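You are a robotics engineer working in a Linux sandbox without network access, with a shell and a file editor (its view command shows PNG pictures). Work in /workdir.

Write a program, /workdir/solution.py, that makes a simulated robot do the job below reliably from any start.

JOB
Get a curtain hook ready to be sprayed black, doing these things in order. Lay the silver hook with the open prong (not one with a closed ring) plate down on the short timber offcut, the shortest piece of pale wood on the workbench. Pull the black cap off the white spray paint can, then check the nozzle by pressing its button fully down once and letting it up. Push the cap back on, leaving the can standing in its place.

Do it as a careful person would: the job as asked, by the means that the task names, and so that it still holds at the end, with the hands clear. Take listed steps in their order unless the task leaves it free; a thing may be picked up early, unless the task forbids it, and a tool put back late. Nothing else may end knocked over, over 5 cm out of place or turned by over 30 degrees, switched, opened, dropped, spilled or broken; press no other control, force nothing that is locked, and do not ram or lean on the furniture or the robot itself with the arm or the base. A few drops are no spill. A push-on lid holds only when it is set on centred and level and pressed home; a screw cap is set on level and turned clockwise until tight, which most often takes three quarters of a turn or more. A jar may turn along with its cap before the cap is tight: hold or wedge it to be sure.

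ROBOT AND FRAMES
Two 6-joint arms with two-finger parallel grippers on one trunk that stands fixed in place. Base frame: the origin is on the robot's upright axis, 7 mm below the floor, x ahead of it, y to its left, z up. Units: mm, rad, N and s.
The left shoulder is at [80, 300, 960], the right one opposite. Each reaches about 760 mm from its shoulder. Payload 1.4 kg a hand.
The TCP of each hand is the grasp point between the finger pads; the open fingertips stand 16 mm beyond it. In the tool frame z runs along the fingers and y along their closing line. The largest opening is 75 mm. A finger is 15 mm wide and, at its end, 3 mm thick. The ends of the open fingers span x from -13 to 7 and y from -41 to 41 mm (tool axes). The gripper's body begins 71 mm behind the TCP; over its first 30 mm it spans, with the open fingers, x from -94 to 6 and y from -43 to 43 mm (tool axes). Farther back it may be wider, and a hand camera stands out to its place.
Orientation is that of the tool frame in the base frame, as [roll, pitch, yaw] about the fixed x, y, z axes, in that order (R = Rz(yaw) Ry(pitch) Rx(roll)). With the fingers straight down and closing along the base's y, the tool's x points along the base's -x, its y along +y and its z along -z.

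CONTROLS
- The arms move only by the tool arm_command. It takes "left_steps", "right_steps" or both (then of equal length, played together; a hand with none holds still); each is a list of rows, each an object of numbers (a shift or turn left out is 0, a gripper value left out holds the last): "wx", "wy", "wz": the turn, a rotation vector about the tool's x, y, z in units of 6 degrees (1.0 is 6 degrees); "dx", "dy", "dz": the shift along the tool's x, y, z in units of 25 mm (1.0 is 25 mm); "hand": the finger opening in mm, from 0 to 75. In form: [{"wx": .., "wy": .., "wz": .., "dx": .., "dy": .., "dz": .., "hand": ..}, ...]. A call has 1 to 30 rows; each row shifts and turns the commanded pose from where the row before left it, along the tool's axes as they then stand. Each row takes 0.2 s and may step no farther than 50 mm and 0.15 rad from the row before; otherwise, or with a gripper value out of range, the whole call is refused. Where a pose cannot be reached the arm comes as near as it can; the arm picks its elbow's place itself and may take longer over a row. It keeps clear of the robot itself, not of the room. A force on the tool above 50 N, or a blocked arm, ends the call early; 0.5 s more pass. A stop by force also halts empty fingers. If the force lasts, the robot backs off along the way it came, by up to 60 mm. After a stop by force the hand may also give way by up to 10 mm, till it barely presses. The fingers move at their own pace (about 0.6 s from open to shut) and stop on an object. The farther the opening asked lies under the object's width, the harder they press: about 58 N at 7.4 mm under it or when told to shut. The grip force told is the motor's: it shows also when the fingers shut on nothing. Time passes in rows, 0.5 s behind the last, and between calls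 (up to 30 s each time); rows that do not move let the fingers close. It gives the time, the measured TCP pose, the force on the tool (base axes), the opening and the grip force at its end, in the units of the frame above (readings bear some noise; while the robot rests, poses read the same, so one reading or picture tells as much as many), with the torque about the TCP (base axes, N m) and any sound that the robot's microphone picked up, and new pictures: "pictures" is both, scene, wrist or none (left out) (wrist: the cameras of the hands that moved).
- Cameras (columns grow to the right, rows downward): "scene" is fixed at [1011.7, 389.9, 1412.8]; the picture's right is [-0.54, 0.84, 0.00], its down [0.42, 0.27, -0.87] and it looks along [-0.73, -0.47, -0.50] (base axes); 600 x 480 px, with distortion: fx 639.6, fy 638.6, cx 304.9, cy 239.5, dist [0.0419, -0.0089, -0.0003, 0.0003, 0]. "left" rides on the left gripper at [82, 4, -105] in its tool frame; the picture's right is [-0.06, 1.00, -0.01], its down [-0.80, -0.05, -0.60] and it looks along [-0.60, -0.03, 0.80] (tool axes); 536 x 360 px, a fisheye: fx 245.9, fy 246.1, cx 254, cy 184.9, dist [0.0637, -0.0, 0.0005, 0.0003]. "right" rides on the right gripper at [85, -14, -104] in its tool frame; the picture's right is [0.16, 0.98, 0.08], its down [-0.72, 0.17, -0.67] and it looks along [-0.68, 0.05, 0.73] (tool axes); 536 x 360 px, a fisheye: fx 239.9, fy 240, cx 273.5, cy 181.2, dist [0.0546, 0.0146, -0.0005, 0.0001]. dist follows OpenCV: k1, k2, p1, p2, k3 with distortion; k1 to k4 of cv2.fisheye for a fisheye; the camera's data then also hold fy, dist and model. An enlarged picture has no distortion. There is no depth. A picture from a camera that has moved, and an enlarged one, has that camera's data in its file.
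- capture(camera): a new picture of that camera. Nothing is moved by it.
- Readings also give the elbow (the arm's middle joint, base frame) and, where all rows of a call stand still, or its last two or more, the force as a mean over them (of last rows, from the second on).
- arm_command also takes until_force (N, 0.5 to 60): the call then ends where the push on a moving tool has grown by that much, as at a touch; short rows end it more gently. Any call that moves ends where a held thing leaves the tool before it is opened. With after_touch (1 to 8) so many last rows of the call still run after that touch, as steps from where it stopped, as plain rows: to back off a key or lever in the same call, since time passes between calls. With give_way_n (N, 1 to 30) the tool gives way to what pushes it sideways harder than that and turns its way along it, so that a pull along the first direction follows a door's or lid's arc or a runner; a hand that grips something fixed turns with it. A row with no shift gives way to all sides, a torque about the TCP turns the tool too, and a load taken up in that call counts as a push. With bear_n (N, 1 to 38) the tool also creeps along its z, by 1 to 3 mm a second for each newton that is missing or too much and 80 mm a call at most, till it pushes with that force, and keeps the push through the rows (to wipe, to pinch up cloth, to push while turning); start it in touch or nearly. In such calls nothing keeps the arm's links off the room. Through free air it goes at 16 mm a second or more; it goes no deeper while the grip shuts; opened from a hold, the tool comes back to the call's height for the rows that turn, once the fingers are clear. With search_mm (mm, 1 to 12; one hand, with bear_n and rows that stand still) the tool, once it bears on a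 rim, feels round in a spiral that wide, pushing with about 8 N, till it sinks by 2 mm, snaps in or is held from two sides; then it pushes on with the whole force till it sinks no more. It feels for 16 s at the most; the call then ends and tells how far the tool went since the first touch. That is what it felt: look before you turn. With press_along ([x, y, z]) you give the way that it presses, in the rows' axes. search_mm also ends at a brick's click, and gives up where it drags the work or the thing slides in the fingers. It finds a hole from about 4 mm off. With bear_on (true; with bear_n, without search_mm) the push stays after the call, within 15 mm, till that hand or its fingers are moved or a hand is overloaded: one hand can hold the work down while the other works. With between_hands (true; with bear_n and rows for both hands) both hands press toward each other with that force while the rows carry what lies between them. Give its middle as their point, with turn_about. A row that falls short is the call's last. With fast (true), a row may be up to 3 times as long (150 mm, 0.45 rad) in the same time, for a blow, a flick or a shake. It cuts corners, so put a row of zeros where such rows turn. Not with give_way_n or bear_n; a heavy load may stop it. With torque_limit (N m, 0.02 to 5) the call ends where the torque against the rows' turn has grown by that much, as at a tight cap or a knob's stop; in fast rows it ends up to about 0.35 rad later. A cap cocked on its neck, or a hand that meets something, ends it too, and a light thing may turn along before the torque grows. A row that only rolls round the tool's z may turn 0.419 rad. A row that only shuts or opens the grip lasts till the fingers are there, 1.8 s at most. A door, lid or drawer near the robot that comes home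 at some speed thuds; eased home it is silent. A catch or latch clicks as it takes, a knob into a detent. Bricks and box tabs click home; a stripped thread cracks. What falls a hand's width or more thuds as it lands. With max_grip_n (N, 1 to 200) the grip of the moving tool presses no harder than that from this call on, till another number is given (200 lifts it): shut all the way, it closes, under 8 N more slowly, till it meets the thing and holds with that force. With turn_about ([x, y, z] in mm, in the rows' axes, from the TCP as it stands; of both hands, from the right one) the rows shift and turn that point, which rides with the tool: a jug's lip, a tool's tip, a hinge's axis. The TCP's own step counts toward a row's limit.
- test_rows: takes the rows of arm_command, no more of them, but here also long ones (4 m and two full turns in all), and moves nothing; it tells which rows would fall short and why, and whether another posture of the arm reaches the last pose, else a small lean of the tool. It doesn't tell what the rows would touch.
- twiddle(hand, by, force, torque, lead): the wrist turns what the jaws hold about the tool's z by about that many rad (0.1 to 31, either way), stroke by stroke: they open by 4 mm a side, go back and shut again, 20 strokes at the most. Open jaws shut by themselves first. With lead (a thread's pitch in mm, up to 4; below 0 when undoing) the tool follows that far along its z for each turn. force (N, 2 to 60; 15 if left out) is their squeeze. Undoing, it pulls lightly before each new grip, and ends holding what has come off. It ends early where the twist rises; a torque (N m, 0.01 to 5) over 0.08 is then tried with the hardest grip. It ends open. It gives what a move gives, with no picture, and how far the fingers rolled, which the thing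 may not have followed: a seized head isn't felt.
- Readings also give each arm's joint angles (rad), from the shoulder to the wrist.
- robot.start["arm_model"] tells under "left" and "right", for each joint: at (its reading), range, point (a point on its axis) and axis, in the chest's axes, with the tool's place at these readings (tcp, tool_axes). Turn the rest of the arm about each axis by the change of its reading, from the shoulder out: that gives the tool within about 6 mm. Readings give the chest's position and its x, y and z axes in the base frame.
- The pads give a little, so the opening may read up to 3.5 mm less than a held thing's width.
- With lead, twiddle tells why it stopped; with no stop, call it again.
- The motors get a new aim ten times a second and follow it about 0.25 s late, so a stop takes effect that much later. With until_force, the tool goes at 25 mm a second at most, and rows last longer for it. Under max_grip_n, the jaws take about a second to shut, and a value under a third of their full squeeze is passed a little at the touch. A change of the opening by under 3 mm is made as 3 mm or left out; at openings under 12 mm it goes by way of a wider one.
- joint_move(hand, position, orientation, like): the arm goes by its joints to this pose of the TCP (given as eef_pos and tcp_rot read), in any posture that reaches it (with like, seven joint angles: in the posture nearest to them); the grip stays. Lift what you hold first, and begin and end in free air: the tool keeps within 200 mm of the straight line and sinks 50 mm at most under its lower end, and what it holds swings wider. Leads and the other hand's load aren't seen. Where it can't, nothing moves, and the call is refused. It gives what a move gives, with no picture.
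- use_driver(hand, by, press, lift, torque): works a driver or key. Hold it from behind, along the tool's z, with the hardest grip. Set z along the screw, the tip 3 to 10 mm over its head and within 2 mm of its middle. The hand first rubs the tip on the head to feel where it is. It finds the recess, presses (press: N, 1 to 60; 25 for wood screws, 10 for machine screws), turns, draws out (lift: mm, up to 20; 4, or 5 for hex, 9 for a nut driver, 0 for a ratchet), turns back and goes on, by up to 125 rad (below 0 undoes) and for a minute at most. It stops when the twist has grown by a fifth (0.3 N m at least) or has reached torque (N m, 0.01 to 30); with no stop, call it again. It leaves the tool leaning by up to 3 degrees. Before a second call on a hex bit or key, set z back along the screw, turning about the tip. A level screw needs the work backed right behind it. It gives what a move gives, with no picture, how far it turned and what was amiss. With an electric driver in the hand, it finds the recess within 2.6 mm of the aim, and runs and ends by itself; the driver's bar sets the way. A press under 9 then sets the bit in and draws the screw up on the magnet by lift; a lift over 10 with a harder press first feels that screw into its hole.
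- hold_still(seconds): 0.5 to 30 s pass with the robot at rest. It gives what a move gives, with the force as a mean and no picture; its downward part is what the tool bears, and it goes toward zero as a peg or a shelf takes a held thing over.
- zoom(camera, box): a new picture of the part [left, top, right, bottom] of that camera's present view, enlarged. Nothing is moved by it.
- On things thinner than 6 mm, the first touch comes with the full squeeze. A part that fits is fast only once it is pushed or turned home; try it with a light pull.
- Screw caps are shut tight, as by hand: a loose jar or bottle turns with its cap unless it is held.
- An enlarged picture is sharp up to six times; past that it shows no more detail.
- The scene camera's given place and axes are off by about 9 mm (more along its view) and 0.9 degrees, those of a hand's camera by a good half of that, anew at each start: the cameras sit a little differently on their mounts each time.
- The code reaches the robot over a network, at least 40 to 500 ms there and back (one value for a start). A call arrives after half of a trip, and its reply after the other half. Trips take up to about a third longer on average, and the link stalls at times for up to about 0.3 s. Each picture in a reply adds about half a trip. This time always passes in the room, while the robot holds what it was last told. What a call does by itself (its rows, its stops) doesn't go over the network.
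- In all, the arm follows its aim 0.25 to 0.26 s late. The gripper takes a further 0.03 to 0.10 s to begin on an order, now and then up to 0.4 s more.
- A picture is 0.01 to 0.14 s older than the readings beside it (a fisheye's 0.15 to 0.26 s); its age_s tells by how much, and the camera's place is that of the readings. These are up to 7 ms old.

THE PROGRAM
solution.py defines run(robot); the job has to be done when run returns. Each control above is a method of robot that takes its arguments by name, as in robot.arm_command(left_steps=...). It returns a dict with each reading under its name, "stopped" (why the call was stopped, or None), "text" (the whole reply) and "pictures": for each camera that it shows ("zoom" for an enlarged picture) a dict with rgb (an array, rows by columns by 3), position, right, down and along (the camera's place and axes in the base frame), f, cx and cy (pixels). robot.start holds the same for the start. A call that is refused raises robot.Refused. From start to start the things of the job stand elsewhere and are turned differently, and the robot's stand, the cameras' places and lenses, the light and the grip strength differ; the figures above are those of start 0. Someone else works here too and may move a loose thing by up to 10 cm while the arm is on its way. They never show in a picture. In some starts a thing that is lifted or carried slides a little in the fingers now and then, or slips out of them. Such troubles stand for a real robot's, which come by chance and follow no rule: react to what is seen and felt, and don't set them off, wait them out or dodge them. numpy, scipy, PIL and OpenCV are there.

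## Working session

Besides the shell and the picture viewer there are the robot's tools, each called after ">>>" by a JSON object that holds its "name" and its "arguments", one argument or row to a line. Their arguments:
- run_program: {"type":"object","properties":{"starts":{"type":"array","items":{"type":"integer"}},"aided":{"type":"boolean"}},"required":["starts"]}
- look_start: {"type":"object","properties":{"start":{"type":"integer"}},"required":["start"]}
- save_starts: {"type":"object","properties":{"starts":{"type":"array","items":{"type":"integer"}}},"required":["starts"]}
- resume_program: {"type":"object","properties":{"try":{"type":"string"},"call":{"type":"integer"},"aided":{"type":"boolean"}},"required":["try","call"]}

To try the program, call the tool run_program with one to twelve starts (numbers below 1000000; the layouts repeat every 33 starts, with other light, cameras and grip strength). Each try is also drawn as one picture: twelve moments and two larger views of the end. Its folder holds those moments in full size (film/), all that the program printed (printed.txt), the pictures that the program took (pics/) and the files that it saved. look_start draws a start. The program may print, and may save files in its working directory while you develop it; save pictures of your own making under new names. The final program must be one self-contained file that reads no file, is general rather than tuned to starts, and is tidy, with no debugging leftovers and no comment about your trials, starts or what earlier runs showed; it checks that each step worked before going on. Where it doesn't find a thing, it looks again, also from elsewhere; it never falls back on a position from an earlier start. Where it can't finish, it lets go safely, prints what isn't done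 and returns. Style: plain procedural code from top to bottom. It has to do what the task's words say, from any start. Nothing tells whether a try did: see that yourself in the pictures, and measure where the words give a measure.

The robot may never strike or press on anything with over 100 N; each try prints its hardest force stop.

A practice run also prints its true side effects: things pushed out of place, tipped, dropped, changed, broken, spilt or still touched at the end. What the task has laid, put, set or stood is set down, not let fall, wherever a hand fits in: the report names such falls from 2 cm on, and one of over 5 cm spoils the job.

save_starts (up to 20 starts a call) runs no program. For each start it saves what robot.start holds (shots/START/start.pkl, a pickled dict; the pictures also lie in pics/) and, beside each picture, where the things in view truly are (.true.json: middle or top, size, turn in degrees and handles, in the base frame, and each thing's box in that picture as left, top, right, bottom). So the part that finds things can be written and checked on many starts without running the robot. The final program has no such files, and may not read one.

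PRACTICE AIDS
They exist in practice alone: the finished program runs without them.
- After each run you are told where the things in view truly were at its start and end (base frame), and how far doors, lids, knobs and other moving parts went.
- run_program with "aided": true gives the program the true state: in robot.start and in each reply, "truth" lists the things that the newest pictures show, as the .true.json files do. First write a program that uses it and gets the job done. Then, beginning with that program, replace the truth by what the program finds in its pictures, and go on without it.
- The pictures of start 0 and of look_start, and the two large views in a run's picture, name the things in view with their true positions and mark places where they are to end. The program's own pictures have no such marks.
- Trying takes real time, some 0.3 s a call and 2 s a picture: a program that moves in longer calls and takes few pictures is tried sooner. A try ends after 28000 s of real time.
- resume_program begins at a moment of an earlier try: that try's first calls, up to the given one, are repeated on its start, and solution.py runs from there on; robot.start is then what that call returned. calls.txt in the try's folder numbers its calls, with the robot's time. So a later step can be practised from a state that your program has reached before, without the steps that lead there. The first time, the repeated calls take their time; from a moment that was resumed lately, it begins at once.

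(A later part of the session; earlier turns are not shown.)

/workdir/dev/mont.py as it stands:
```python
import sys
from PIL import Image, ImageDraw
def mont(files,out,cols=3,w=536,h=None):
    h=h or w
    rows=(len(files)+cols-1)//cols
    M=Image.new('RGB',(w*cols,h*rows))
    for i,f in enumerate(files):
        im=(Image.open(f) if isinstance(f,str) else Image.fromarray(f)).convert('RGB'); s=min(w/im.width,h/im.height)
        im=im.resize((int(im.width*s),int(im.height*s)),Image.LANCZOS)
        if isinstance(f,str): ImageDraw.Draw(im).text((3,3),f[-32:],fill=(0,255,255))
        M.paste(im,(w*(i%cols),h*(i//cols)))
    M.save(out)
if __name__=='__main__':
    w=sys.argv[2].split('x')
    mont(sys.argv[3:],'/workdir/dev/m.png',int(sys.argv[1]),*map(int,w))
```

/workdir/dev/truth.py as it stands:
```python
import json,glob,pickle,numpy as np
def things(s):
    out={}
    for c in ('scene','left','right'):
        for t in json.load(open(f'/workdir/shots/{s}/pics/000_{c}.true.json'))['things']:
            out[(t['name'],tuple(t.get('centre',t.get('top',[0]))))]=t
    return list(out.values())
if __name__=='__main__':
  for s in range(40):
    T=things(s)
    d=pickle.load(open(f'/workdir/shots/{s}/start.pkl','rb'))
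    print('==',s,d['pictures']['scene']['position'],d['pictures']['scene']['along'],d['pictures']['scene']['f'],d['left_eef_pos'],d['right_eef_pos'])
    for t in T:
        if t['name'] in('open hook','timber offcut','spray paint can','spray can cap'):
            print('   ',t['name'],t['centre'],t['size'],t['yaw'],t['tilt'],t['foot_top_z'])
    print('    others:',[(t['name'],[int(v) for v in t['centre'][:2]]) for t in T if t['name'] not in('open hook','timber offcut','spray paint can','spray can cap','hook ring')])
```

```bash
cd /workdir && cat src/70_move.py src/80_survey.py
```

```text
# ---------------------------------------------------------------- moving

class Trouble(Exception):
    """A step did not work out."""


def rows_through(arm, orders):
    poses = [forward(arm, order)[0] for order in [arm.order] + orders]
    steps = [np.linalg.inv(a) @ b for a, b in zip(poses, poses[1:])]
    return [dict(zip(("dx", "dy", "dz", "wx", "wy", "wz"),
                     np.r_[step[:3, 3] / 25, np.degrees(rotvec(step[:3, :3])) / 6].tolist())) for step in steps]


def send(job, plans, gap=None, **options):
    """Play each (arm, joint orders) plan, one row for each order."""
    steps = {arm.name + "_steps": rows_through(arm, orders) for arm, orders in plans}
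    if gap is not None:
        for rows in steps.values():
            rows[0]["hand"] = float(gap)
    reply = job.robot.arm_command(**steps, **options)
    for arm in job.arms:
        take_readings(arm, reply)
    stopped = reply["stopped"] or ("out of reach" if "out of reach" in reply["text"] else None)
    for arm, orders in plans:
        arm.order = orders[-1]
        if stopped:
            arm.order, arm.push = arm.joints + arm.sag, np.zeros(6)
    if stopped: print("STOP", reply["text"][-200:].replace("\n", " | "))  #DBG
    job.reply = reply  #DBG
    if stopped:
        raise Trouble(f"an arm stopped: {stopped}")
    return reply.get("heard") or ""


def easing(length, pace):
    """Shares of a way, one for each row: a soft start and a softer end."""
    time = np.linspace(0, 1, int(1.8 * length / pace) + 5)[1:]
    return 1 - (1 - time) ** 3 * (1 + 3 * time)


def follow(job, arm, path):
    """Go through true joint angles. The orders lead each joint by its sag, play and friction."""
    order, orders, ways, last = arm.order - arm.push, [], np.zeros(6), true_joints(arm)
    for joints in path:
        moving = (abs(joints - last) > LEAST_TURN) | ((joints - last) * ways > 0)
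        ways, last = np.where(moving, np.sign(joints - last), ways), np.where(moving, joints, last)
        order = np.where(moving, joints - arm.offset + arm.sag + ways * (JOINT_PLAY + JOINT_FRICTION), order)
        orders.append(np.clip(order + arm.push, arm.limits[:, 0] + 0.01, arm.limits[:, 1] - 0.01))
    for first in range(0, len(orders), 30):
        send(job, [(arm, orders[first:first + 30])])
    return ways


def move(job, arm, pose, pace=20, within=None):
    """Go straight to a pose at up to pace mm a row; if told, close in on it till it is within so many mm."""
    for _ in range(5):
        start, path = tool_pose(arm), [true_joints(arm)]
        change = difference(pose, start)
        for share in easing(max(np.linalg.norm(change[:3]), 330 * np.linalg.norm(change[3:])), pace):
            path.append(inverse(arm, nudged(start, share * change), path[-1], -0.03))
            if path[-1] is None:
                raise Trouble(f"a pose is out of the {arm.name} arm's reach")
        ways = follow(job, arm, path[1:])
        miss = difference(pose, tool_pose(arm))
        trace(job, arm, "move", miss)  #DBG
        if not within:
            break
        arm.sag += 0.3 * abs(ways) * np.clip(arm.order - arm.joints - arm.sag - ways * JOINT_FRICTION, -0.03, 0.03)
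        if np.linalg.norm(miss * [1, 1, 0.5, 40, 40, 40]) < within:
            break


def raised(arm, joints, height):
    """The posture with the shoulder swung up till the whole hand is above the height."""
    joints, hand = joints.copy(), hand_balls(arm.gap)
    while arm_balls(arm, joints, hand)[:-6, 2].min() < height and joints[1] > -0.9:
        joints[1] -= 0.04
    return joints


def travel(job, arm, pose, lowest=0):
    """Swing by the joints to a pose in free air, over whatever stands in the way."""
    start, goal = true_joints(arm), reach(arm, pose, 0.02)
    if goal is None:
        raise Trouble(f"a pose is out of the {arm.name} arm's reach")
    room, hand, routes = room_around(job, arm), hand_balls(arm.gap), []
    for height in range(lowest, 330, 65):
        stops = [start, raised(arm, start, job.bench + height), raised(arm, goal, job.bench + height), goal]
        legs = [(a, b, abs(b - a) @ [550, 550, 400, 300, 300, 300]) for a, b in zip(stops, stops[1:]) if (a != b).any()]
        clear = np.array([clearance(room, arm_balls(arm, joints, hand))
                          for a, b, length in legs for joints in np.linspace(a, b, int(length / 30) + 2)])
        routes.append((crowding(clear - 10).sum() + height / 30, clear.min(), legs))
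    _, clear, legs = min(routes, key=lambda route: route[0])
    print("   travel clear %.0f legs %d" % (clear, len(legs)))  #DBG
    follow(job, arm, [a + share * (b - a) for a, b, length in legs for share in easing(length, 38)])
    trace(job, arm, "travel", difference(pose, tool_pose(arm)))  #DBG


def grip(job, arm, gap, force=200):
    send(job, [(arm, [arm.order] * 4)], gap, max_grip_n=force)
    trace(job, arm, "grip")  #DBG


def bear(job, loads, rows=3):
    """Ramp each (arm, force) load up or down by leading the soft joints, with the pose left as it is."""
    plans = []
    for arm, force in loads:
        push = forward(arm, true_joints(arm))[1][:3].T @ force / JOINT_STIFFNESS
        rows = max(rows, int(abs(push - arm.push).sum() / 0.08) + 1)
        plans.append((arm, arm.order + push - arm.push))
        arm.push = push
    return send(job, [(arm, list(np.linspace(arm.order, end, rows + 1)[1:])) for arm, end in plans])


def look(job, arm):
    return make_view(job.robot.capture(camera=arm.name)["pictures"][arm.name], arm)


def look_at(job, arm, point, radius):
    """An enlarged picture of a ball in space, or of the whole view if the ball is not in it."""
    point = apply(np.linalg.inv(tool_pose(arm) @ arm.mount), point)
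    middle, size = lens(arm.lens, point), np.array(arm.lens.clear.shape[::-1])
    half = max(arm.lens.focal[0] * np.arctan2(radius, np.linalg.norm(point)), 30)
    if (middle < 10).any() or (middle > size - 10).any():
        return look(job, arm)
    half = np.minimum(half, np.minimum(middle, size - middle))
    box = np.r_[middle - half, middle + half].round().astype(int).tolist()
    return make_view(job.robot.zoom(camera=arm.name, box=box)["pictures"]["zoom"], arm)


# ---------------------------------------------------------------- surveying the bench

def heading_of(pose):
    return np.degrees(np.arctan2(-pose[0, 1], pose[1, 1]))


def dip_of(pose):
    return np.degrees(np.arctan2(-pose[2, 2], -pose[2, 0]))


def lookout(arm, number):
    x, y, heading, dip = LOOKOUTS[number]
    return frame([x, arm.side * y, TRAVEL_HEIGHT], aim(arm.side * heading, dip))


def survey(job):
    """Raise both hands, take pictures from the lookouts and calibrate by them."""
    views, close_ups = [], []
    for arm in job.arms:
        (x, y), heading = tool_pose(arm)[:2, 3], heading_of(tool_pose(arm))
        move(job, arm, frame([x, y, 950], aim(heading, 86)))
        views.append(look(job, arm))
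        move(job, arm, frame([x, y, TRAVEL_HEIGHT - 20], aim(heading, 60 if x > 450 else 72)))
    for arm in job.arms:
        for number in range(len(LOOKOUTS)):
            move(job, arm, lookout(arm, number), 40)
            views.append(look(job, arm))
            if number % 2 == 0:
                close_ups.append(look_at(job, arm, apply(tool_pose(arm), [0, 0, -5]), 70))
        if not calibrate_mount(arm, [view for view in close_ups + views if view.arm is arm]):
            raise Trouble(f"the {arm.name} camera does not show its fingers")
    job.bench = calibrate_arms(job.arms, views, BENCH_GUESS)
    return views


def hide_behind(view, body, point):
    """Mark as unseen what those balls cover that are nearer than the point."""
    distances = np.linalg.norm(body[:, :3] - view.pose[:3, 3], axis=1)
    near = distances < np.linalg.norm(point - view.pose[:3, 3])
    for pixel, size in zip(project(view, body[near, :3]), view.focal[0] * (body[near, 3] + 2) / distances[near]):
        cv2.circle(view.clear, np.clip(pixel, -9999, 9999).astype(int).tolist(), int(size), 0, -1)


def close_up(job, arm, thing):
    """An enlarged picture of a thing, without what the other arm or the hand's load hides."""
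    middle, other = apply(thing.pose, thing.middle), job.arms[1 - arm.index]
    view = look_at(job, arm, middle, thing.radius)
    hide_behind(view, arm_balls(other, true_joints(other), hand_balls(other.gap), other.held is not thing), middle)
    if arm.held and arm.held is not thing:
        hide_behind(view, balls(apply(tool_pose(arm) @ arm.hold, arm.held.points), GRAIN), middle)
    return view


def see(job, arm, thing, spread, least=0.5):
    """Look closely at a thing and correct its pose, which is known within the spread (mm and degrees)."""
    if arm.held is thing:
        thing.pose = tool_pose(arm) @ arm.hold
    view = close_up(job, arm, thing)
    pose, marks = fit_pose([view], thing.outline, thing.pose, spread)
    snap(job, thing.name, [view], thing.outline, pose, marks)  #DBG
    if share_found(marks) < least:
        raise Trouble(f"the {thing.name} is not where it should be")
    thing.pose = pose
    if arm.held is thing:
        arm.hold = np.linalg.inv(tool_pose(arm)) @ pose
    return pose


def best_fit(views, outline, guesses, spread, least):
    fits = [fit_pose(views, outline, guess, spread) for guess in guesses]
    print("   best_fit", outline.__name__, [round(share_found(marks), 2) for _, marks in fits])  #DBG
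    fits = [(share_found(marks), pose) for pose, marks in fits if share_found(marks) > least]
    return max(fits, key=lambda fit: fit[0])[1] if fits else None


def find_hook(job, views):
    """Look closely at each grey plate, and return the pose of the one that carries the open prong."""
    plates = find_rectangles(views, job.bench, PLATE, [-1, 0, 1], 8)
    plates += [plate for plate in find_rectangles(views, job.bench + OFFCUT[2], PLATE, [-1.3, -0.3, 0.7], 4)
               if overhang(job, plate) < 45]
    for plate in plates:
        view = look_at(job, job.left, apply(plate, job.hook.middle), job.hook.radius + 10)
        plate = best_fit([view], plate_outline, [plate], [4, 4, 2, 0.3, 0.3, 4], 0.5)
        for turn in (0, np.pi) if plate is not None else ():
            pose, marks = fit_pose([view], hook_outline, plate @ flat_pose(0, 0, 0, turn), [1, 1, 2, 0.5, 0.5, 1])
            prong = marks[:, -2 * len(prong_line()):]
            snap(job, "prong%d" % (100 * share_found(prong)), [view], hook_outline, pose, marks)  #DBG
            if min(share_found(marks), share_found(prong)) > 0.62:
                return pose
    return None


def overhang(job, hook):
    """How far the hook's plate juts out over the offcut's edges; below zero if it lies within them."""
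    corners = apply(np.linalg.inv(job.offcut.pose) @ hook, grid([-0.5, 0.5], [-0.5, 0.5], [0]).reshape(-1, 3) * PLATE)
    return (abs(corners) - OFFCUT / 2)[:, :2].max()


def note_clutter(job, views):
    """Map the other things on the bench as columns of points."""
    points = map_clutter(views, job.bench)
    for thing in (job.offcut, job.hook, job.can, job.cap):
        if thing.pose is not None:
            points = points[cKDTree(apply(thing.pose, thing.points)).query(points)[0] > 35]
    tall = points[points[:, 2] > job.bench + 215]
    tops = np.unique(np.round(np.r_[points + 5 * UP, tall - [25, 0, 0]] / 10), axis=0) * 10
    columns = (tops[:, None] - np.outer(range(0, 310, 10), UP)).reshape(-1, 3)
    job.clutter = np.unique(columns[columns[:, 2] > job.bench], axis=0)
    edges, job.spots = map_bench(views, job.bench)
    job.edges = edges[edges[:, 0] < -0.97]


def find_things(job, views):
    job.offcut.pose = best_fit(views, offcut_outline, find_rectangles(views, job.bench, OFFCUT, [1, 1, 1], 2),
                               [5, 5, 1, 0.3, 0.3, 3], 0.5)
    job.can.pose = best_fit(views, job.can.outline, find_round_things(views, job.bench, job.can.outline, 3),
                            [5, 5, 1, 0.3, 0.3, 0], 0.55)
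    if job.offcut.pose is None or job.can.pose is None:
        raise Trouble("the offcut or the can is not to be seen")
    job.hook.pose = find_hook(job, views)
    note_clutter(job, views)
    if job.hook.pose is None:
        raise Trouble("the open hook is not to be seen")
```

```bash
cd /workdir && cat src/20_fit.py src/40_shapes.py src/50_find.py src/60_clear.py
```

```text
# ---------------------------------------------------------------- fitting outlines to pictures
# An outline is an array with one row for each point: place, tangent, the direction
# toward the thing's inside, and how the inside looks (DARK, PALE, DIM for mostly
# dark, or PLAIN for anyhow; HIDDEN if unseen).

DARK, PALE, DIM, PLAIN, HIDDEN = 1, -1, 2, 0, 9


def outline_rows(points, tangents, inward, shade):
    parts = np.broadcast_arrays(points, tangents, inward)
    return np.c_[np.hstack(parts), np.broadcast_to(shade, len(points))].astype(float)


def line_outline(a, b, inward, shade, count):
    a, b = np.array(a, float), np.array(b, float)
    return outline_rows(a + np.outer((np.arange(count) + 0.5) / count, b - a), unit(b - a), inward, shade)


def placed(pose, outline):
    turn = pose[:3, :3].T
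    return np.c_[apply(pose, outline[:, :3]), outline[:, 3:6] @ turn, outline[:, 6:9] @ turn, outline[:, 9]]


def contrast(change, shade):
    """Strength of a colour change from inside to outside, given how the inside looks."""
    light = change.mean(-1)
    hue = np.linalg.norm(change - light[..., None], axis=-1)
    return np.where(abs(shade) == DARK, np.maximum(light * shade, 0), np.hypot(light, 1.5 * hue))


def edge_profiles(view, outline_of, values, spread, reach):
    """Edge strength across each seen outline point, and how the values move the points."""
    outline = outline_of(values, view)
    pixels = project(view, outline[:, :3])
    seen = (outline[:, 9] != HIDDEN) & (sample(view.clear, pixels) > 0.99)
    outline, pixels = outline[seen], pixels[seen]
    if not seen.any():
        return np.zeros((0, 2 * reach + 1)), np.zeros((0, len(values))), seen
    along = unit(project(view, outline[:, :3] + 0.1 * outline[:, 3:6]) - pixels)
    across = along[:, ::-1] * [1, -1]
    across[((project(view, outline[:, :3] + 0.1 * outline[:, 6:9]) - pixels) * across).sum(1) > 0] *= -1
    scan = pixels[:, None] + np.arange(-reach - 1, reach + 2)[:, None] * across[:, None]
    colour = sum(sample(view.log, scan + k * along[:, None]) for k in (-1.5, 0, 1.5)) / 3
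    clear = sample(view.clear, scan) > 0.99
    strength = contrast(colour[:, 2:] - colour[:, :-2], outline[:, 9:]) * (clear[:, 2:] & clear[:, :-2])
    slopes = [((project(view, outline_of(values + step, view)[seen, :3]) - pixels) * across).sum(1) * 100
              for step in np.diag(spread) / 100]
    return strength, np.transpose(slopes), seen


def search_profiles(strength, slopes):
    """The change (in spreads) that lays most of the outline on edges, by a narrowing random search."""
    random, reach = np.random.default_rng(0), strength.shape[1] // 2
    votes, rows = strength / (strength + 0.12), np.arange(len(strength))
    votes -= np.median(votes, axis=1, keepdims=True)
    normal = slopes.T @ slopes / len(slopes)
    width = max(np.sqrt(np.trace(normal)) / 4, 1.0)
    trials = random.normal(size=(3000, slopes.shape[1])) * random.uniform(0.3, 1.4, (3000, 1))
    while True:
        smooth = ndimage.gaussian_filter1d(ndimage.maximum_filter1d(votes, 2 * int(width / 2) + 1), width / 2)
        columns = np.clip(np.round(trials @ slopes.T).astype(int) + reach, 0, 2 * reach)
        best = trials[np.argsort(0.003 * (trials ** 2).sum(1) - smooth[rows, columns].mean(1))[:60]]
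        if width < 0.8:
            return best[0]
        width *= 0.72
        scatter = np.linalg.inv(normal * len(normal) / width ** 2 + 6 * np.eye(len(normal)))
        trials = np.r_[best, np.repeat(best, 20, 0) + random.multivariate_normal(0 * best[0], scatter, 1200)]


def fit_outline(views, outline_of, spread):
    """Find the values (zero, give or take their spread) that lay the outline on the pictures' edges.

    Returns them with a mark for each point of each view: 1 on an edge, 0 off it, NaN unseen."""
    spread = np.array(spread, float)
    values = np.zeros(len(spread))

    def measure(reach):
        parts = zip(*[edge_profiles(view, outline_of, values, spread, reach) for view in views])
        return [np.concatenate(part) for part in parts]

    for share in (1.0, 0.25):
        _, slopes, seen = measure(1)
        if seen.sum() >= 12:
            strength, slopes, _ = measure(int(min(3 * share * np.linalg.norm(slopes, axis=1).max() + 4, 150)))
            values += search_profiles(strength, slopes * share) * spread * share
    for softness in (2.0, 1.2, 0.8, 0.7):
        strength, slopes, seen = measure(4)
        rows = np.arange(len(strength))
        peak = np.argmax(strength[:, 1:-1] * np.exp(-np.arange(-3, 4) ** 2 / 14.0), 1) + 1
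        before, at, after = (strength[rows, peak + k] for k in (-1, 0, 1))
        miss = peak - 4 + np.clip((after - before) / np.maximum(2 * (2 * at - before - after), 1e-6), -1, 1)
        weight = (at / (at + 0.08)) ** 2 / (1 + (miss / softness) ** 2) ** 2
        values += spread * np.linalg.solve(slopes.T @ (slopes * weight[:, None]) + np.eye(len(spread)),
                                           slopes.T @ (weight * miss) - values / spread)
    marks = np.full(len(seen), np.nan)
    marks[seen] = (abs(miss) < 1.2) & (at > 0.06)
    return values, marks.reshape(len(views), -1)


def share_found(marks):
    """The share of the seen outline that lies on edges; low if little of it is seen."""
    return np.nansum(marks) / max(np.isfinite(marks).sum(), 0.3 * marks.size)


# ---------------------------------------------------------------- outlines of the things

def eye_in(pose, view):
    return (view.pose[:3, 3] - pose[:3, 3]) @ pose[:3, :3]


def spokes(angles):
    return np.stack([np.cos(angles), np.sin(angles), 0 * angles], -1)


def arc_outline(centre, radius, angles, inward, shade):
    out = spokes(angles)
    return outline_rows(centre + radius * out, spokes(angles + np.pi / 2), -out if inward is None else inward, shade)


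def rectangle_outline(size, shade, corner, counts):
    parts = []
    for axis, sign in ((0, -1), (0, 1), (1, -1), (1, 1)):
        out, along = np.eye(3)[axis] * sign, np.eye(3)[1 - axis] * (size[1 - axis] / 2 - corner)
        middle = out * size[axis] / 2 + UP * size[2]
        parts.append(line_outline(middle - along, middle + along, -out, shade, counts[axis]))
    return np.vstack(parts)


def offcut_outline(pose, view):
    return placed(pose, rectangle_outline(OFFCUT - [1, 1, 0.5], PALE, 4, (12, 20)))


def plate_outline(pose, view):
    angles = np.arange(8) * np.pi / 4
    holes = [arc_outline([x, y, PLATE[2]], HOLE_RADIUS, angles, None, DARK)
             for x in (-HOLE_X, HOLE_X) for y in (-HOLE_Y, HOLE_Y)]
    return placed(pose, np.vstack([rectangle_outline(PLATE, PLAIN, 5, (9, 18))] + holes))


def rod_outline(middle, radius, eye):
    along = unit(np.gradient(middle, axis=0))
    side = unit(np.cross(along, middle - eye))
    return np.vstack([outline_rows(middle + k * radius * side, along, -k * side, PLAIN) for k in (-1, 1)])


def prong_line():
    angles = np.linspace(0, np.pi, 13)
    bend = np.c_[PRONG_BEND * (1 - np.cos(angles)), 0 * angles, PRONG_RISE + PRONG_BEND * np.sin(angles)]
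    return np.r_[np.outer(np.linspace(9, PRONG_RISE - 4, 5), UP), bend,
                 np.linspace([2 * PRONG_BEND, 0, PRONG_RISE - 4], [2 * PRONG_BEND, 0, PRONG_END + 2], 2)]


def prong_outline(pose, view):
    return placed(pose, rod_outline(prong_line(), PRONG_RADIUS, eye_in(pose, view)))


def hook_outline(pose, view):
    return np.r_[plate_outline(pose, view), prong_outline(pose, view)]


def facing(eye, radius):
    """The bearing of the eye from an upright cylinder, and half the angle of the side that it sees."""
    return np.arctan2(eye[1], eye[0]), np.arccos(np.clip(radius / np.hypot(eye[0], eye[1]), -0.99, 0.99))


def wall_outline(eye, low, high, shade, count):
    """The two flanks of a round wall between the (radius, height) pairs low and high."""
    bearing, half = facing(eye, low[0] + (high[0] - low[0]) * (eye[2] - low[1]) / (high[1] - low[1]))
    return np.vstack([line_outline(out * low[0] + UP * low[1], out * high[0] + UP * high[1], -out, shade, count)
                      for out in spokes(bearing + np.array([-half, half]))])


def rim_outline(eye, radius, height, near, inward, shade, count):
    """The near or the far part of a level circle on a round wall."""
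    bearing, half = facing(eye, radius)
    bearing, half = (bearing, half) if near else (bearing + np.pi, np.pi - half)
    return arc_outline(UP * height, radius, bearing + np.linspace(-0.85, 0.85, count) * half, UP * inward, shade)


def cap_outline(pose, view, rim=CAP_RIM):
    eye = eye_in(pose, view)
    top = CAP_TOP if np.hypot(eye[0], eye[1]) > CAP_RADIUS + 0.7 * (CAP_HEIGHT - eye[2]) else CAP_KNEE
    return placed(pose, np.r_[wall_outline(eye, rim, CAP_KNEE, DIM, 10),
                              rim_outline(eye, *rim, True, 1, DARK, 18),
                              rim_outline(eye, *top, True, -1, PLAIN, 10),
                              rim_outline(eye, *top, False, -1, DIM if eye[2] > CAP_HEIGHT else HIDDEN, 14)])


def parked_cap_outline(pose, view):
    return cap_outline(pose, view, (CAP_RADIUS, CAP_SINK))


def body_outline(pose, view):
    eye = eye_in(pose, view)
    return placed(pose, np.r_[wall_outline(eye, (CAN_RADIUS, BAND_LOW), (CAN_RADIUS, BAND_HIGH), DIM, 4),
                              wall_outline(eye, (CAN_RADIUS, BAND_HIGH), (CAN_RADIUS, LABEL_TOP + 5), PLAIN, 16),
                              rim_outline(eye, CAN_RADIUS, BAND_LOW, True, 1, DARK, 12),
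                              rim_outline(eye, CAN_RADIUS, BAND_HIGH, True, -1, DARK, 12),
                              rim_outline(eye, CAN_RADIUS, LABEL_TOP, True, 1, PLAIN, 14)])


def capped_can_outline(pose, view):
    return np.r_[body_outline(pose, view), cap_outline(pose @ frame(UP * CAP_SEAT), view)]


def neck_outline(pose, view):
    """The uncapped can without its button."""
    eye = eye_in(pose, view)
    sides = facing(eye, 0)[0] + np.radians(np.linspace(-125, 125, 20))
    dome = np.r_[wall_outline(eye, DOME_FOOT, DOME_KNEE, PLAIN, 6),
                 arc_outline(UP * DOME_TOP[1], DOME_TOP[0], sides, None, PLAIN)]
    return np.r_[body_outline(pose, view), placed(pose, dome)]


def button_outline(pose, view):
    eye = eye_in(pose, view)
    return placed(pose, np.r_[wall_outline(eye, (BUTTON_RADIUS, BUTTON_FOOT), (BUTTON_RADIUS, BUTTON_TOP - 1), PLAIN, 6),
                              rim_outline(eye, BUTTON_RADIUS, BUTTON_FOOT, True, 1, PLAIN, 10),
                              rim_outline(eye, BUTTON_RADIUS - 0.7, BUTTON_TOP, eye[2] < BUTTON_TOP, -1, PLAIN, 8)])


def bare_can_outline(pose, view):
    return np.r_[neck_outline(pose, view), button_outline(pose, view)]


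def fit_pose(views, outline, pose, spread):
    """Refine a thing's pose. The spread is in mm for the shifts and in degrees for the turns."""
    spread = np.r_[spread[:3], np.radians(spread[3:])] + 1e-5
    change, marks = fit_outline(views, lambda v, view: outline(nudged(pose, v), view), spread)
    return nudged(pose, change), marks




def box_points(size):
    inner = np.maximum(size - [2 * GRAIN, 2 * GRAIN, GRAIN], 0)
    return grid(*[np.linspace(0, side, int(side / 10) + 2) for side in inner]).reshape(-1, 3) - inner * [0.5, 0.5, 0]


def drum_points(radius, height):
    ring = (radius - GRAIN) * spokes(np.arange(16) * np.pi / 8)
    return np.vstack([ring + UP * z for z in np.linspace(GRAIN, height - GRAIN, int(height / 10))])


def dress_can(can, capped):
    can.capped, can.outline = capped, capped_can_outline if capped else bare_can_outline
    can.points = np.r_[drum_points(CAN_RADIUS, CAP_SEAT + (CAP_HEIGHT if capped else 10)), drum_points(12, BUTTON_TOP)]


def make_things():
    """Each thing's outline, the points that fill it, and the ball (middle, radius) to look at."""
    def thing(name, outline, points, height, radius):
        return Record(name=name, outline=outline, points=points, middle=UP * height, radius=radius, pose=None)
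    return dict(offcut=thing("offcut", offcut_outline, box_points(OFFCUT), 38, 135),
                hook=thing("hook", hook_outline, np.r_[box_points(PLATE), prong_line()], 15, 65),
                can=thing("can", capped_can_outline, drum_points(CAN_RADIUS, CAP_SEAT + CAP_HEIGHT), 140, 90),
                cap=thing("cap", cap_outline, drum_points(CAP_RADIUS, CAP_HEIGHT), 20, 62))


# ---------------------------------------------------------------- searching pictures

def bench_grid(step, level):
    return grid(np.arange(280, 860, step), np.arange(-620, 620, step), [level])[:, :, 0]


def best_spots(score, apart, count):
    """Indices of the highest peaks of a score map."""
    peaks = np.argwhere((score == ndimage.maximum_filter(score, 2 * apart + 1)) & (score > 0))
    return [tuple(peak) for peak in peaks[np.argsort(-score[tuple(peaks.T)])[:count]]]


def colour_map(views, points):
    """The middle colour of each point over the views, relative to the bench's colour."""
    layers = []
    for view in views:
        pixels = project(view, points)
        colour, seen = sample(view.log, pixels), sample(view.clear, pixels) > 0.99
        if seen.any():
            layers.append(np.where(seen[..., None], colour - np.median(colour[seen], 0), np.nan))
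    return np.ma.median(np.ma.masked_invalid(layers), 0).filled(0).astype(np.float32)


def find_rectangles(views, level, size, tint, count):
    """Likely poses of a box on the given level whose top stands out on all four sides by its tint."""
    step = size[1] / 16
    points = bench_grid(step, level + size[2])
    image = colour_map(views, points) @ np.float32(tint)
    reach = int(0.7 * size[0] / step)
    offsets, yaws, scores = step * grid(*[range(-reach, reach + 1)] * 2), np.radians(np.arange(0, 180, 5)), []
    for yaw in yaws:
        local = offsets @ rot([0, 0, yaw])[:2, :2]
        beyond = (abs(local) - size[:2] / 2) / step
        sides = []
        for axis, sign in ((0, -1), (0, 1), (1, -1), (1, 1)):
            strip = (abs(beyond[..., axis]) < 4) & (beyond[..., 1 - axis] < 0) & (sign * local[..., axis] > 0)
            inner, outer = strip & (beyond[..., axis] < 0), strip & (beyond[..., axis] > 0)
            sides.append(cv2.filter2D(image, -1, inner / inner.sum() - outer / outer.sum()))
        scores.append(np.min(sides, 0) + 0.3 * np.minimum(np.mean(sides, 0), 2 * np.min(sides, 0)))
    spots = best_spots(np.max(scores, 0), 12, count)
    print("   rect", np.round([100 * np.max(scores, 0)[spot] for spot in spots]))  #DBG
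    return [flat_pose(*points[spot][:2], level, yaws[np.argmax([score[spot] for score in scores])]) for spot in spots]


def find_round_things(views, level, outline, count):
    """Likely poses of an upright round thing, by the contrast across its dark outline."""
    points = bench_grid(6, level)
    rows = outline(np.eye(4), Record(pose=frame([350, 0, 330])))
    rows = rows[np.isin(rows[:, 9], (DARK, DIM))][::2]
    probes = rows[:, :3] + np.array([7, -7])[:, None, None] * rows[:, 6:9]
    votes, seen = 0, 3 * len(rows)
    for view in views:
        toward = unit((view.pose[:3, 3] - points) * [1, 1, 0])
        axes = np.stack(np.broadcast_arrays(toward, np.cross(UP, toward), UP), -2)
        inner, outer = (project(view, points[:, :, None] + side @ axes) for side in probes)
        light, valid = view.log.mean(2), sample(view.clear, inner) * sample(view.clear, outer) > 0.99
        votes += (valid * np.tanh(2 * (sample(light, outer) - sample(light, inner)))).sum(-1)
        seen += valid.sum(-1)
    spots = best_spots(votes / seen, 6, count)
    print("   round", np.round([100 * (votes / seen)[spot] for spot in spots]))  #DBG
    return [frame(points[spot]) for spot in spots]


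def map_clutter(views, level):
    """Points on whatever stands on the bench: those where the views show the same sideways change of colour."""
    xs, ys, zs = np.arange(340, 860, 6), np.arange(-600, 601, 2.5), level + np.arange(-10, 300, 5)
    sparse = grid(xs, zs, ys[::8])[..., [0, 2, 1]].reshape(len(xs) * len(zs), -1, 3)
    between = grid(range(len(sparse)), np.arange(len(ys)) / 8)[..., ::-1]
    total, squares, count, rays = 0, 0, 0, []
    for view in views:
        pixels = sample(project(view, sparse).astype(np.float32), between)
        below = sample(unit(sparse - view.pose[:3, 3])[..., 2].astype(np.float32), between) < -0.06
        valid = cv2.erode(((sample(view.clear, pixels) > 0.99) & below).astype(np.float32), np.ones((1, 5)))
        colour = sample(2 * view.log - view.log.mean(2, keepdims=True), pixels)
        change = cv2.filter2D(colour, -1, np.array([[-1, -2, 0, 2, 1]]) / 3) * valid[..., None]
        change /= np.sqrt(cv2.blur((change ** 2).sum(-1), (5, 1)) + 0.04)[..., None]
        total, squares, count = total + change, squares + (change ** 2).sum(-1), count + valid
        rays.append((valid * (pixels // 3 @ [1, 200])).astype(int).ravel())
    alike, most = (ndimage.gaussian_filter(part.reshape(len(xs), len(zs), -1), (0, 1.3, 5)) for part in (
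        (total ** 2).sum(-1) - squares, (squares + 0.06 * count + 0.15) * np.maximum(count - 1, 1.5)))
    cells = np.flatnonzero(alike > 0.31 * most)
    score, wins = (alike / most).ravel()[cells], 0
    for ray in rays:
        best = np.r_[9, np.zeros(ray.max())]
        np.maximum.at(best, ray[cells], score)
        wins = wins + (score > 0.93 * best[ray[cells]])
    solid = np.zeros(alike.shape, bool)
    solid.flat[cells[wins >= np.maximum(3, 0.55 * count.ravel()[cells])]] = True
    solid[:, zs < level + 15] = False
    lumps = ndimage.label(ndimage.maximum_filter(solid, (2, 5, 3)))[0] * solid
    i, k, j = np.nonzero(solid & (np.bincount(lumps.ravel())[lumps] > 70))
    return np.c_[xs[i], ys[j], zs[k]]


def map_bench(views, level):
    """The bench top's edges (rows a, b, c with ax + by + c < 0 inside), and bare spots (x, y, free radius)."""
    points = bench_grid(5, level)
    colour = cv2.GaussianBlur(colour_map(views, points), (0, 0), 1)
    middle = (abs(points[..., 0] - 520) < 70) & (abs(points[..., 1]) < 500)
    colour -= np.median(colour[middle], 0)
    light = colour.mean(-1)
    bare = (abs(light) < 0.3) & (np.linalg.norm(colour - light[..., None], axis=-1) < 0.07)
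    free = 5 * ndimage.distance_transform_edt(np.pad(bare, 1))[1:-1, 1:-1]
    patches = ndimage.label(free > 15)[0]
    top = np.isin(patches, patches[middle & (free > 15)])
    return ConvexHull(points[top, :2]).equations - [0, 0, 15], np.dstack([points[..., :2], free * top])[::4, ::4].reshape(-1, 3)


# ---------------------------------------------------------------- keeping clear
# Bodies are sets of balls: rows of x, y, z and radius.

def balls(points, radius):
    points = np.reshape(points, (-1, 3))
    return np.c_[points, np.broadcast_to(radius, len(points))]


def hand_balls(gap):
    parts = [balls(grid(np.linspace(-80, -8, 5), np.linspace(-33, 33, 5), [-81]), 12),
             balls(grid([-44], [0], [-105, -125, -145]), 31)]
    heights, lows, thicks = np.array(FINGER)[::-1].T
    for z in (14, 7, 0, -8, -17, -27, -38, -50, -60):
        low, radius = np.interp(z, heights, lows), np.interp(z, heights, thicks) / 2
        xs = np.linspace(low + radius, 6 - radius, int(-low / 16) + 2)
        parts.append(balls(grid(xs, [-gap / 2 - radius, gap / 2 + radius], [z]), radius))
    return np.vstack(parts)


def arm_balls(arm, joints, hand, loaded=True):
    """The hand's balls, its camera, the wrist and the forearm in the base frame."""
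    pose, jacobian, places = forward(arm, joints)
    camera = apply(arm.mount, [0, 0, -11])
    local = np.r_[hand, balls(camera, 17), balls(np.linspace([0, 0, -110], camera, 5), 7)]
    if arm.held and loaded:
        local = np.r_[local, balls(apply(arm.hold, arm.held.points), GRAIN)]
    return np.r_[balls(apply(pose, local[:, :3]), local[:, 3]), balls(places[4] + 10 * jacobian[3:, 4], 36),
                 balls(np.linspace(places[3], places[2], 6), 45)]


def gap_between(a, b):
    return (cdist(a[:, :3], b[:, :3]) - a[:, 3:] - b[:, 3]).min()


def reach(arm, pose, margin=0.12):
    """True joint angles for a pose with the elbow up, or None."""
    swing = -np.arctan2(pose[1, 3] - arm.points[0, 1], pose[0, 3] - arm.points[0, 0])
    return inverse(arm, pose, np.array([swing, 0.6, 1.5, 0.5, 1.57, 0.0]), margin * np.array([1, 1, 3, 1, 1, 1]))


def strain(joints):
    """How awkward a posture is (stretched elbow, sharply bent wrist), in mm of clearance that it is worth."""
    return 25 * max(0.8 - joints[2], 0) + 15 * max(abs(joints[4] - 1.57) - 0.7, 0) + 30 * max(abs(joints[3]) - 1.25, 0)


def room_around(job, *left_out):
    """What an arm has to keep clear of; the arms and things that are named are left out, as are the arms' loads."""
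    names = [part.name for part in left_out]
    names += [arm.held.name for arm in job.arms if arm.held and arm.name in names]
    things = [thing for thing in job.things if thing.pose is not None and thing.name not in names]
    arms = [arm_balls(arm, true_joints(arm), hand_balls(arm.gap), False) for arm in job.arms if arm.name not in names]
    points = np.vstack([job.clutter] + [apply(thing.pose, thing.points) for thing in things])
    return Record(tree=cKDTree(points), arms=arms, bench=job.bench, edges=job.edges)


def clearance(room, body):
    bulky = body[body[:, 3] > GRAIN]
    off_bench = np.maximum(bulky[:, 2] - room.bench, (bulky[:, :2] @ room.edges[:, :2].T + room.edges[:, 2]).max(1) - 15)
    gaps = room.tree.query(body[:, :3], distance_upper_bound=100)[0] - body[:, 3] - GRAIN
    return min([gaps.min(), (off_bench - bulky[:, 3]).min()] + [gap_between(body, other) for other in room.arms])


def rank_choices(room, arm, gap, choices):
    """The choices whose poses can all be reached, best first by their clearance, posture and own cost."""
    hand, ranked = hand_balls(gap), []
    for choice in choices:
        postures = []
        for pose in choice.poses:
            postures.append(reach(arm, pose))
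            if postures[-1] is None:
                break
        else:
            choice.bodies = [arm_balls(arm, joints, hand) for joints in postures]
            choice.clear = min(clearance(room, body) for body in choice.bodies)
            choice.cost += max(strain(joints) for joints in postures) + crowding(choice.clear)
            if choice.clear > 0:
                ranked.append(choice)
    if not ranked:
        raise Trouble(f"the {arm.name} hand has no clear way to reach")
    return sorted(ranked, key=lambda choice: choice.cost)


def crowding(clear):
    return np.maximum(32 - clear, 0) ** 2 / 25
```

```bash
cd /workdir && cat dev/dbg.py dev/lib.py dev/build.sh dev/ed.py; tail -25 runs/016_start31/trace.txt | cut -c1-260; echo ------; tail -22 runs/016_start7/trace.txt | cut -c1-300
```

```text
import pickle, time, traceback
class Tap:
    def __init__(s, r): s.r=r; s.start=r.start; s.Refused=r.Refused; s.log=[('start',{},r.start)]; s.truth={}; s.note(r.start)
    def note(s,r):
        for t in r.get('truth',[]) or []:
            s.truth[t['name'] if t['name'] in('open hook','timber offcut','spray paint can','spray can cap','glue bottle') or 'moves' in t else (t['name'],tuple(np.round(np.array(t['centre'])/20)))]=t
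    def __getattr__(s,n):
        def f(**k):
            r=getattr(s.r,n)(**k); s.log.append((n,k,r)); s.note(r); return r
        return f
SNAPS=[]
def trace(job,arm,what,miss=np.zeros(6)):
    r=job.reply;P=tool_pose(arm)
    print('#%d %.1f'%(len(job.robot.log)-1,r['t']),arm.name[0],what,P[:3,3],'miss',miss[:3],np.degrees(miss[3:]),'F',arm.force,'gap',arm.gap,r[arm.name+'_grip_force'],*[(k,v) for k,v in r.items() if 'sound' in k or 'heard' in k])
def snap(job,label,views,outline,pose,marks):
    print('   fit',len(SNAPS),label,pose[:3,3],'up',np.degrees(pose[:2,2]),'yaw %.1f share %.2f'%(np.degrees(yaw_of(pose)),share_found(marks)))
    v=views[0];im=(255*(v.rgb/255.)**.7).astype('u1');px=project(v,outline(pose,v)[:,:3])
    for (u,w),m in zip(px,marks[0]):
        if abs(u)<5000 and abs(w)<5000: cv2.circle(im,(int(round(u)),int(round(w))),1,(0,128,255) if np.isnan(m) else (0,255,0) if m else (255,0,0),-1)
    cv2.imwrite('fit%03d_%s.jpg'%(len(SNAPS),label),im[...,::-1])
    SNAPS.append((label,[slim(v) for v in views],pose))
def slim(v):
    d=dict(vars(v));d.pop('log');d['clear']=d['clear'].astype('u1')
    if v.arm: d['arm']=Record(**{k:x for k,x in vars(v.arm).items() if k not in('lens','held')})
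    return d
def true_pose(job,name):
    t=job.robot.truth[name]; return flat_pose(*t['centre'][:2],t['foot_top_z'][0],np.radians(t['yaw']))
_run=run
def run(robot):
    np.set_printoptions(precision=1,suppress=True,linewidth=250)
    import sys;out=sys.stdout;sys.stdout=open('trace.txt','w')
    tap=Tap(robot);t0=time.process_time()
    try: _run(tap)
    except Exception: print(traceback.format_exc())
    finally:
        for n,k,r in tap.log[1:]:
            for p in r.get('pictures',{}).values(): p['rgb']=None
        pickle.dump((tap.log,SNAPS),open('log.pkl','wb'));print('cpu %.0f calls %d'%(time.process_time()-t0,len(tap.log)));sys.stdout.close();sys.stdout=out
        print(''.join(l for l in open('trace.txt') if l[0] not in '# ')[-700:])
def tell(what,c):
    print('   plan',what,c.goal[:3,3],'heading %.0f dip %.0f clear %.0f cost %.0f'%(heading_of(c.goal),np.degrees(np.arcsin(-c.goal[2,2])),c.clear,c.cost))
def tr(job):
    T=job.robot.truth
    return [(t["centre"], t["tilt"]) for t in map(T.get, ("spray paint can", "spray can cap")) if t], T.get("spray button", {}).get("now")
import glob,sys,pickle,json,os
sys.path.insert(0,'/workdir/dev')
from mont import mont
for _f in sorted(glob.glob('/workdir/src/*.py')): exec(compile(open(_f).read(),_f,'exec'))
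np.set_printoptions(precision=2,suppress=True,linewidth=200)
def survey(path):
    L=pickle.load(open(path+'/log.pkl','rb'));s=L[0]
    A={h:make_arm(s,h) for h in('left','right')};V=[];Z=[];T={}
    for r in L:
        for t in r.get('truth',[]): T[(t['name'],tuple(np.round(np.array(t['centre'])/10)))]=t
    for r in L[1:]:
        if 'left_eef_pos' in r:
            for a in A.values(): take_readings(a,r)
        for k,p in r['pictures'].items():
            if k in A: V.append(make_view(p,A[k]))
            elif k=='zoom': v=make_view(p,A.get(r['cam']));v.what=r.get('what');Z.append(v)
            else: S=make_view(p)
    return A,V,Z,S,list(T.values())
def dots(im,px,c=(0,255,0),r=0,s=1):
    for u,v in px.reshape(-1,2):
        if abs(u)<5000 and abs(v)<5000: cv2.circle(im,(int(round((u+.5)*s-.5)),int(round((v+.5)*s-.5))),r,c,-1)
    return im
def tpose(T,name):
    t=[t for t in T if t['name']==name][0]; return flat_pose(*t['centre'][:2],t['foot_top_z'][0],np.radians(t['yaw']))
def show(v,o,marks=None,s=1,crop=True,gamma=.7):
    im=cv2.resize((255*(v.rgb/255.)**gamma).astype('u1'),None,fx=s,fy=s,interpolation=cv2.INTER_CUBIC);px=project(v,o[:,:3])
    m=np.ones(len(px)) if marks is None else marks.ravel()
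    dots(im,px[m==1],(0,255,0),1,s);dots(im,px[m==0],(255,0,0),1,s);dots(im,px[np.isnan(m)],(0,128,255),1,s)
    if crop:
        c=(px.min(0)+px.max(0))/2*s;h=(np.ptp(px,axis=0).max()/2+20)*s
        im2=im[int(max(0,c[1]-h)):int(max(1,c[1]+h)),int(max(0,c[0]-h)):int(max(1,c[0]+h))]
        if im2.size and min(im2.shape[:2])>5: im=im2
    return im
from truth import things
def truth_cloud(T,skip=()):
    P=[]
    for t in T:
        if t['name'] in skip or 'size' not in t: continue
        sx,sy,sz=t['size'];z0,z1=t['foot_top_z']
        if t.get('tilt',0)>45: sy=sz if abs(z1-z0-sy)<abs(z1-z0-sx) else sy
        if t['name']=='glue bottle':
            P.append(apply(flat_pose(*t['centre'][:2],0,0),grid([-8,8],[-8,8],np.linspace(z1-45,z1,5)).reshape(-1,3)));z1-=50
        g=grid(np.linspace(-sx/2,sx/2,int(sx/8)+2),np.linspace(-sy/2,sy/2,int(sy/8)+2),np.linspace(z0,z1,int((z1-z0)/10)+2)).reshape(-1,3)
        P.append(apply(flat_pose(*t['centre'][:2],0,np.radians(t['yaw'])),g))
    return np.vstack(P)
def start_of(s): return pickle.load(open(f'/workdir/shots/{s}/start.pkl','rb'))
def load(p):
    log,S=pickle.load(open(glob.glob(f'/workdir/runs/{p}*')[0]+'/log.pkl','rb'))[:2]
    def fat(d):
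        v=Record(**d);v.log=np.log(cv2.GaussianBlur(v.rgb.astype(np.float32),(0,0),.7)+12);v.clear=v.clear.astype('f4');return v
    return log,[(l,[fat(d) for d in vs],P) for l,vs,P in S]
def joint_log(log,h):
    a=make_arm(log[0][2],h);P=forward(a,a.order)[0];q=a.order;out=[]
    for i,(n,k,r) in enumerate(log):
        if h+'_steps' not in k: continue
        Q=[]
        for w in k[h+'_steps']:
            P=P@frame(25*np.array([w.get(c,0) for c in('dx','dy','dz')]),rot(np.radians(6)*np.array([w.get(c,0) for c in('wx','wy','wz')])));q=inverse(a,P,q,-.2);Q.append(q)
        take_readings(a,r);out.append((i,np.array(Q),a.joints,forward(a,a.joints)[1].T@np.r_[a.force,1000*np.array(r[h+'_moment'])]/1000))
    return out
#!/bin/bash
# dev/build.sh [extra.py]  -> debug build;  dev/build.sh final -> clean build
cd /workdir
if [ "$1" = final ]; then cat src/*.py | grep -v '#DBG' > solution.py; else cat src/*.py $1 dev/dbg.py > solution.py; fi
python3 -m pyflakes solution.py 2>/dev/null || python3 -c "compile(open('solution.py').read(),'s','exec')"
def sub(p,a,b):
    p='/workdir/src/'+p;s=open(p).read();assert a in s,(p,a);open(p,'w').write(s.replace(a,b))
def between(p,a,b,new):
    p='/workdir/src/'+p;s=open(p).read();i=s.index(a);j=s.index(b,i) if b else len(s);open(p,'w').write(s[:i]+new+s[j:])
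   fit 35 cap [ 464.8 -442.4  805.9] up [0.3 0.1] yaw -59.5 share 0.92
#147 349.6 r move [ 457.4 -428.2  908.5] miss [-0.9  0.6 -0.5] [-0.1 -0.2  0.4] F [-1.1  0.6  1.9] gap 74.8 0.0
   fit 36 cap [ 464.9 -442.9  805.2] up [0.4 0.2] yaw -59.5 share 0.92
#149 352.1 r move [ 460.8 -434.1  878.6] miss [-0.8  0.2 -0.5] [ 0. -0.  0.] F [-0.4  0.1  2.4] gap 74.8 0.0
   fit 37 cap [ 465.3 -442.6  805.2] up [0.5 0.2] yaw -59.5 share 0.97
#151 354.5 r move [ 463.1 -438.   855.5] miss [ 0.1 -0.6 -1.9] [ 0.  0. -0.] F [-0.9  0.4  2.4] gap 74.8 0.1
   fit 38 cap [ 465.4 -442.6  805.1] up [0.4 0.2] yaw -59.5 share 0.95
#153 356.8 r move [ 465.  -442.7  835.8] miss [ 0.6  0.3 -1.8] [0.  0.2 0.1] F [-3.5 -0.1  2.6] gap 74.8 0.0
   fit 39 cap [ 465.6 -442.5  804.8] up [0.4 0.3] yaw -59.5 share 0.94
#155 358.7 r grip [ 465.  -442.7  834.9] miss [0. 0. 0.] [0. 0. 0.] F [-2.2  0.8  1.6] gap 56.6 53.3
Traceback (most recent call last):
  File "solution.py", line 1431, in run
    try: _run(tap)
         ~~~~^^^^^
  File "solution.py", line 1395, in run
    next_step(job)(job)
    ~~~~~~~~~~~~~~^^^^^
  File "solution.py", line 1341, in pick_cap
    take(job, arm, cap, 2 * CAP_RADIUS)
    ~~~~^^^^^^^^^^^^^^^^^^^^^^^^^^^^^^^
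  File "solution.py", line 1093, in take
    raise Trouble(f"the fingers missed the {thing.name}")
<run_path>.Trouble: the fingers missed the cap

cpu 38 calls 156
------
#150 358.1 r move [ 640.9 -121.3 1019. ] miss [-2.7 -0.9 -5.6] [-0.3  1.1  0. ] F [7.2 1.  3. ] gap 0.0 41.5
   fit 29 neck [ 646.1 -119.   808.3] up [ 0.1 -0.1] yaw 0.0 share 0.83
   fit 30 button [ 646.1 -119.   808.3] up [ 0.1 -0.1] yaw 0.0 share 0.88
travel 0.0 tip [2.  0.4 1.1] [5.  1.2 4. ] -0.0 [([650.0, -119.0, 896.0], 0)] None
STOP  0.0001], [0.0, 1.0, 0.0], [-0.0001, 0.0, 1.0]] | heard: click | stops so far: 1 | stopped in row 11 (right hand): the arm was blocked (hand on something outside); the commanded pose is now the measured one
Traceback (most recent call last):
  File "solution.py", line 1431, in run
    try: _run(tap)
         ~~~~^^^^^
  File "solution.py", line 1395, in run
    next_step(job)(job)
    ~~~~~~~~~~~~~~^^^^^
  File "solution.py", line 1320, in press_button
    bear(job, [(arm, -force * UP)], 8)
    ~~~~^^^^^^^^^^^^^^^^^^^^^^^^^^^^^^
  File "solution.py", line 920, in bear
    return send(job, [(arm, list(np.linspace(arm.order, end, rows + 1)[1:])) for arm, end in plans])
  File "solution.py", line 839, in send
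    raise Trouble(f"an arm stopped: {stopped}")
<run_path>.Trouble: an arm stopped: stopped in row 11 (right hand): the arm was blocked (hand on something outside); the commanded pose is now the measured one

cpu 39 calls 154
```

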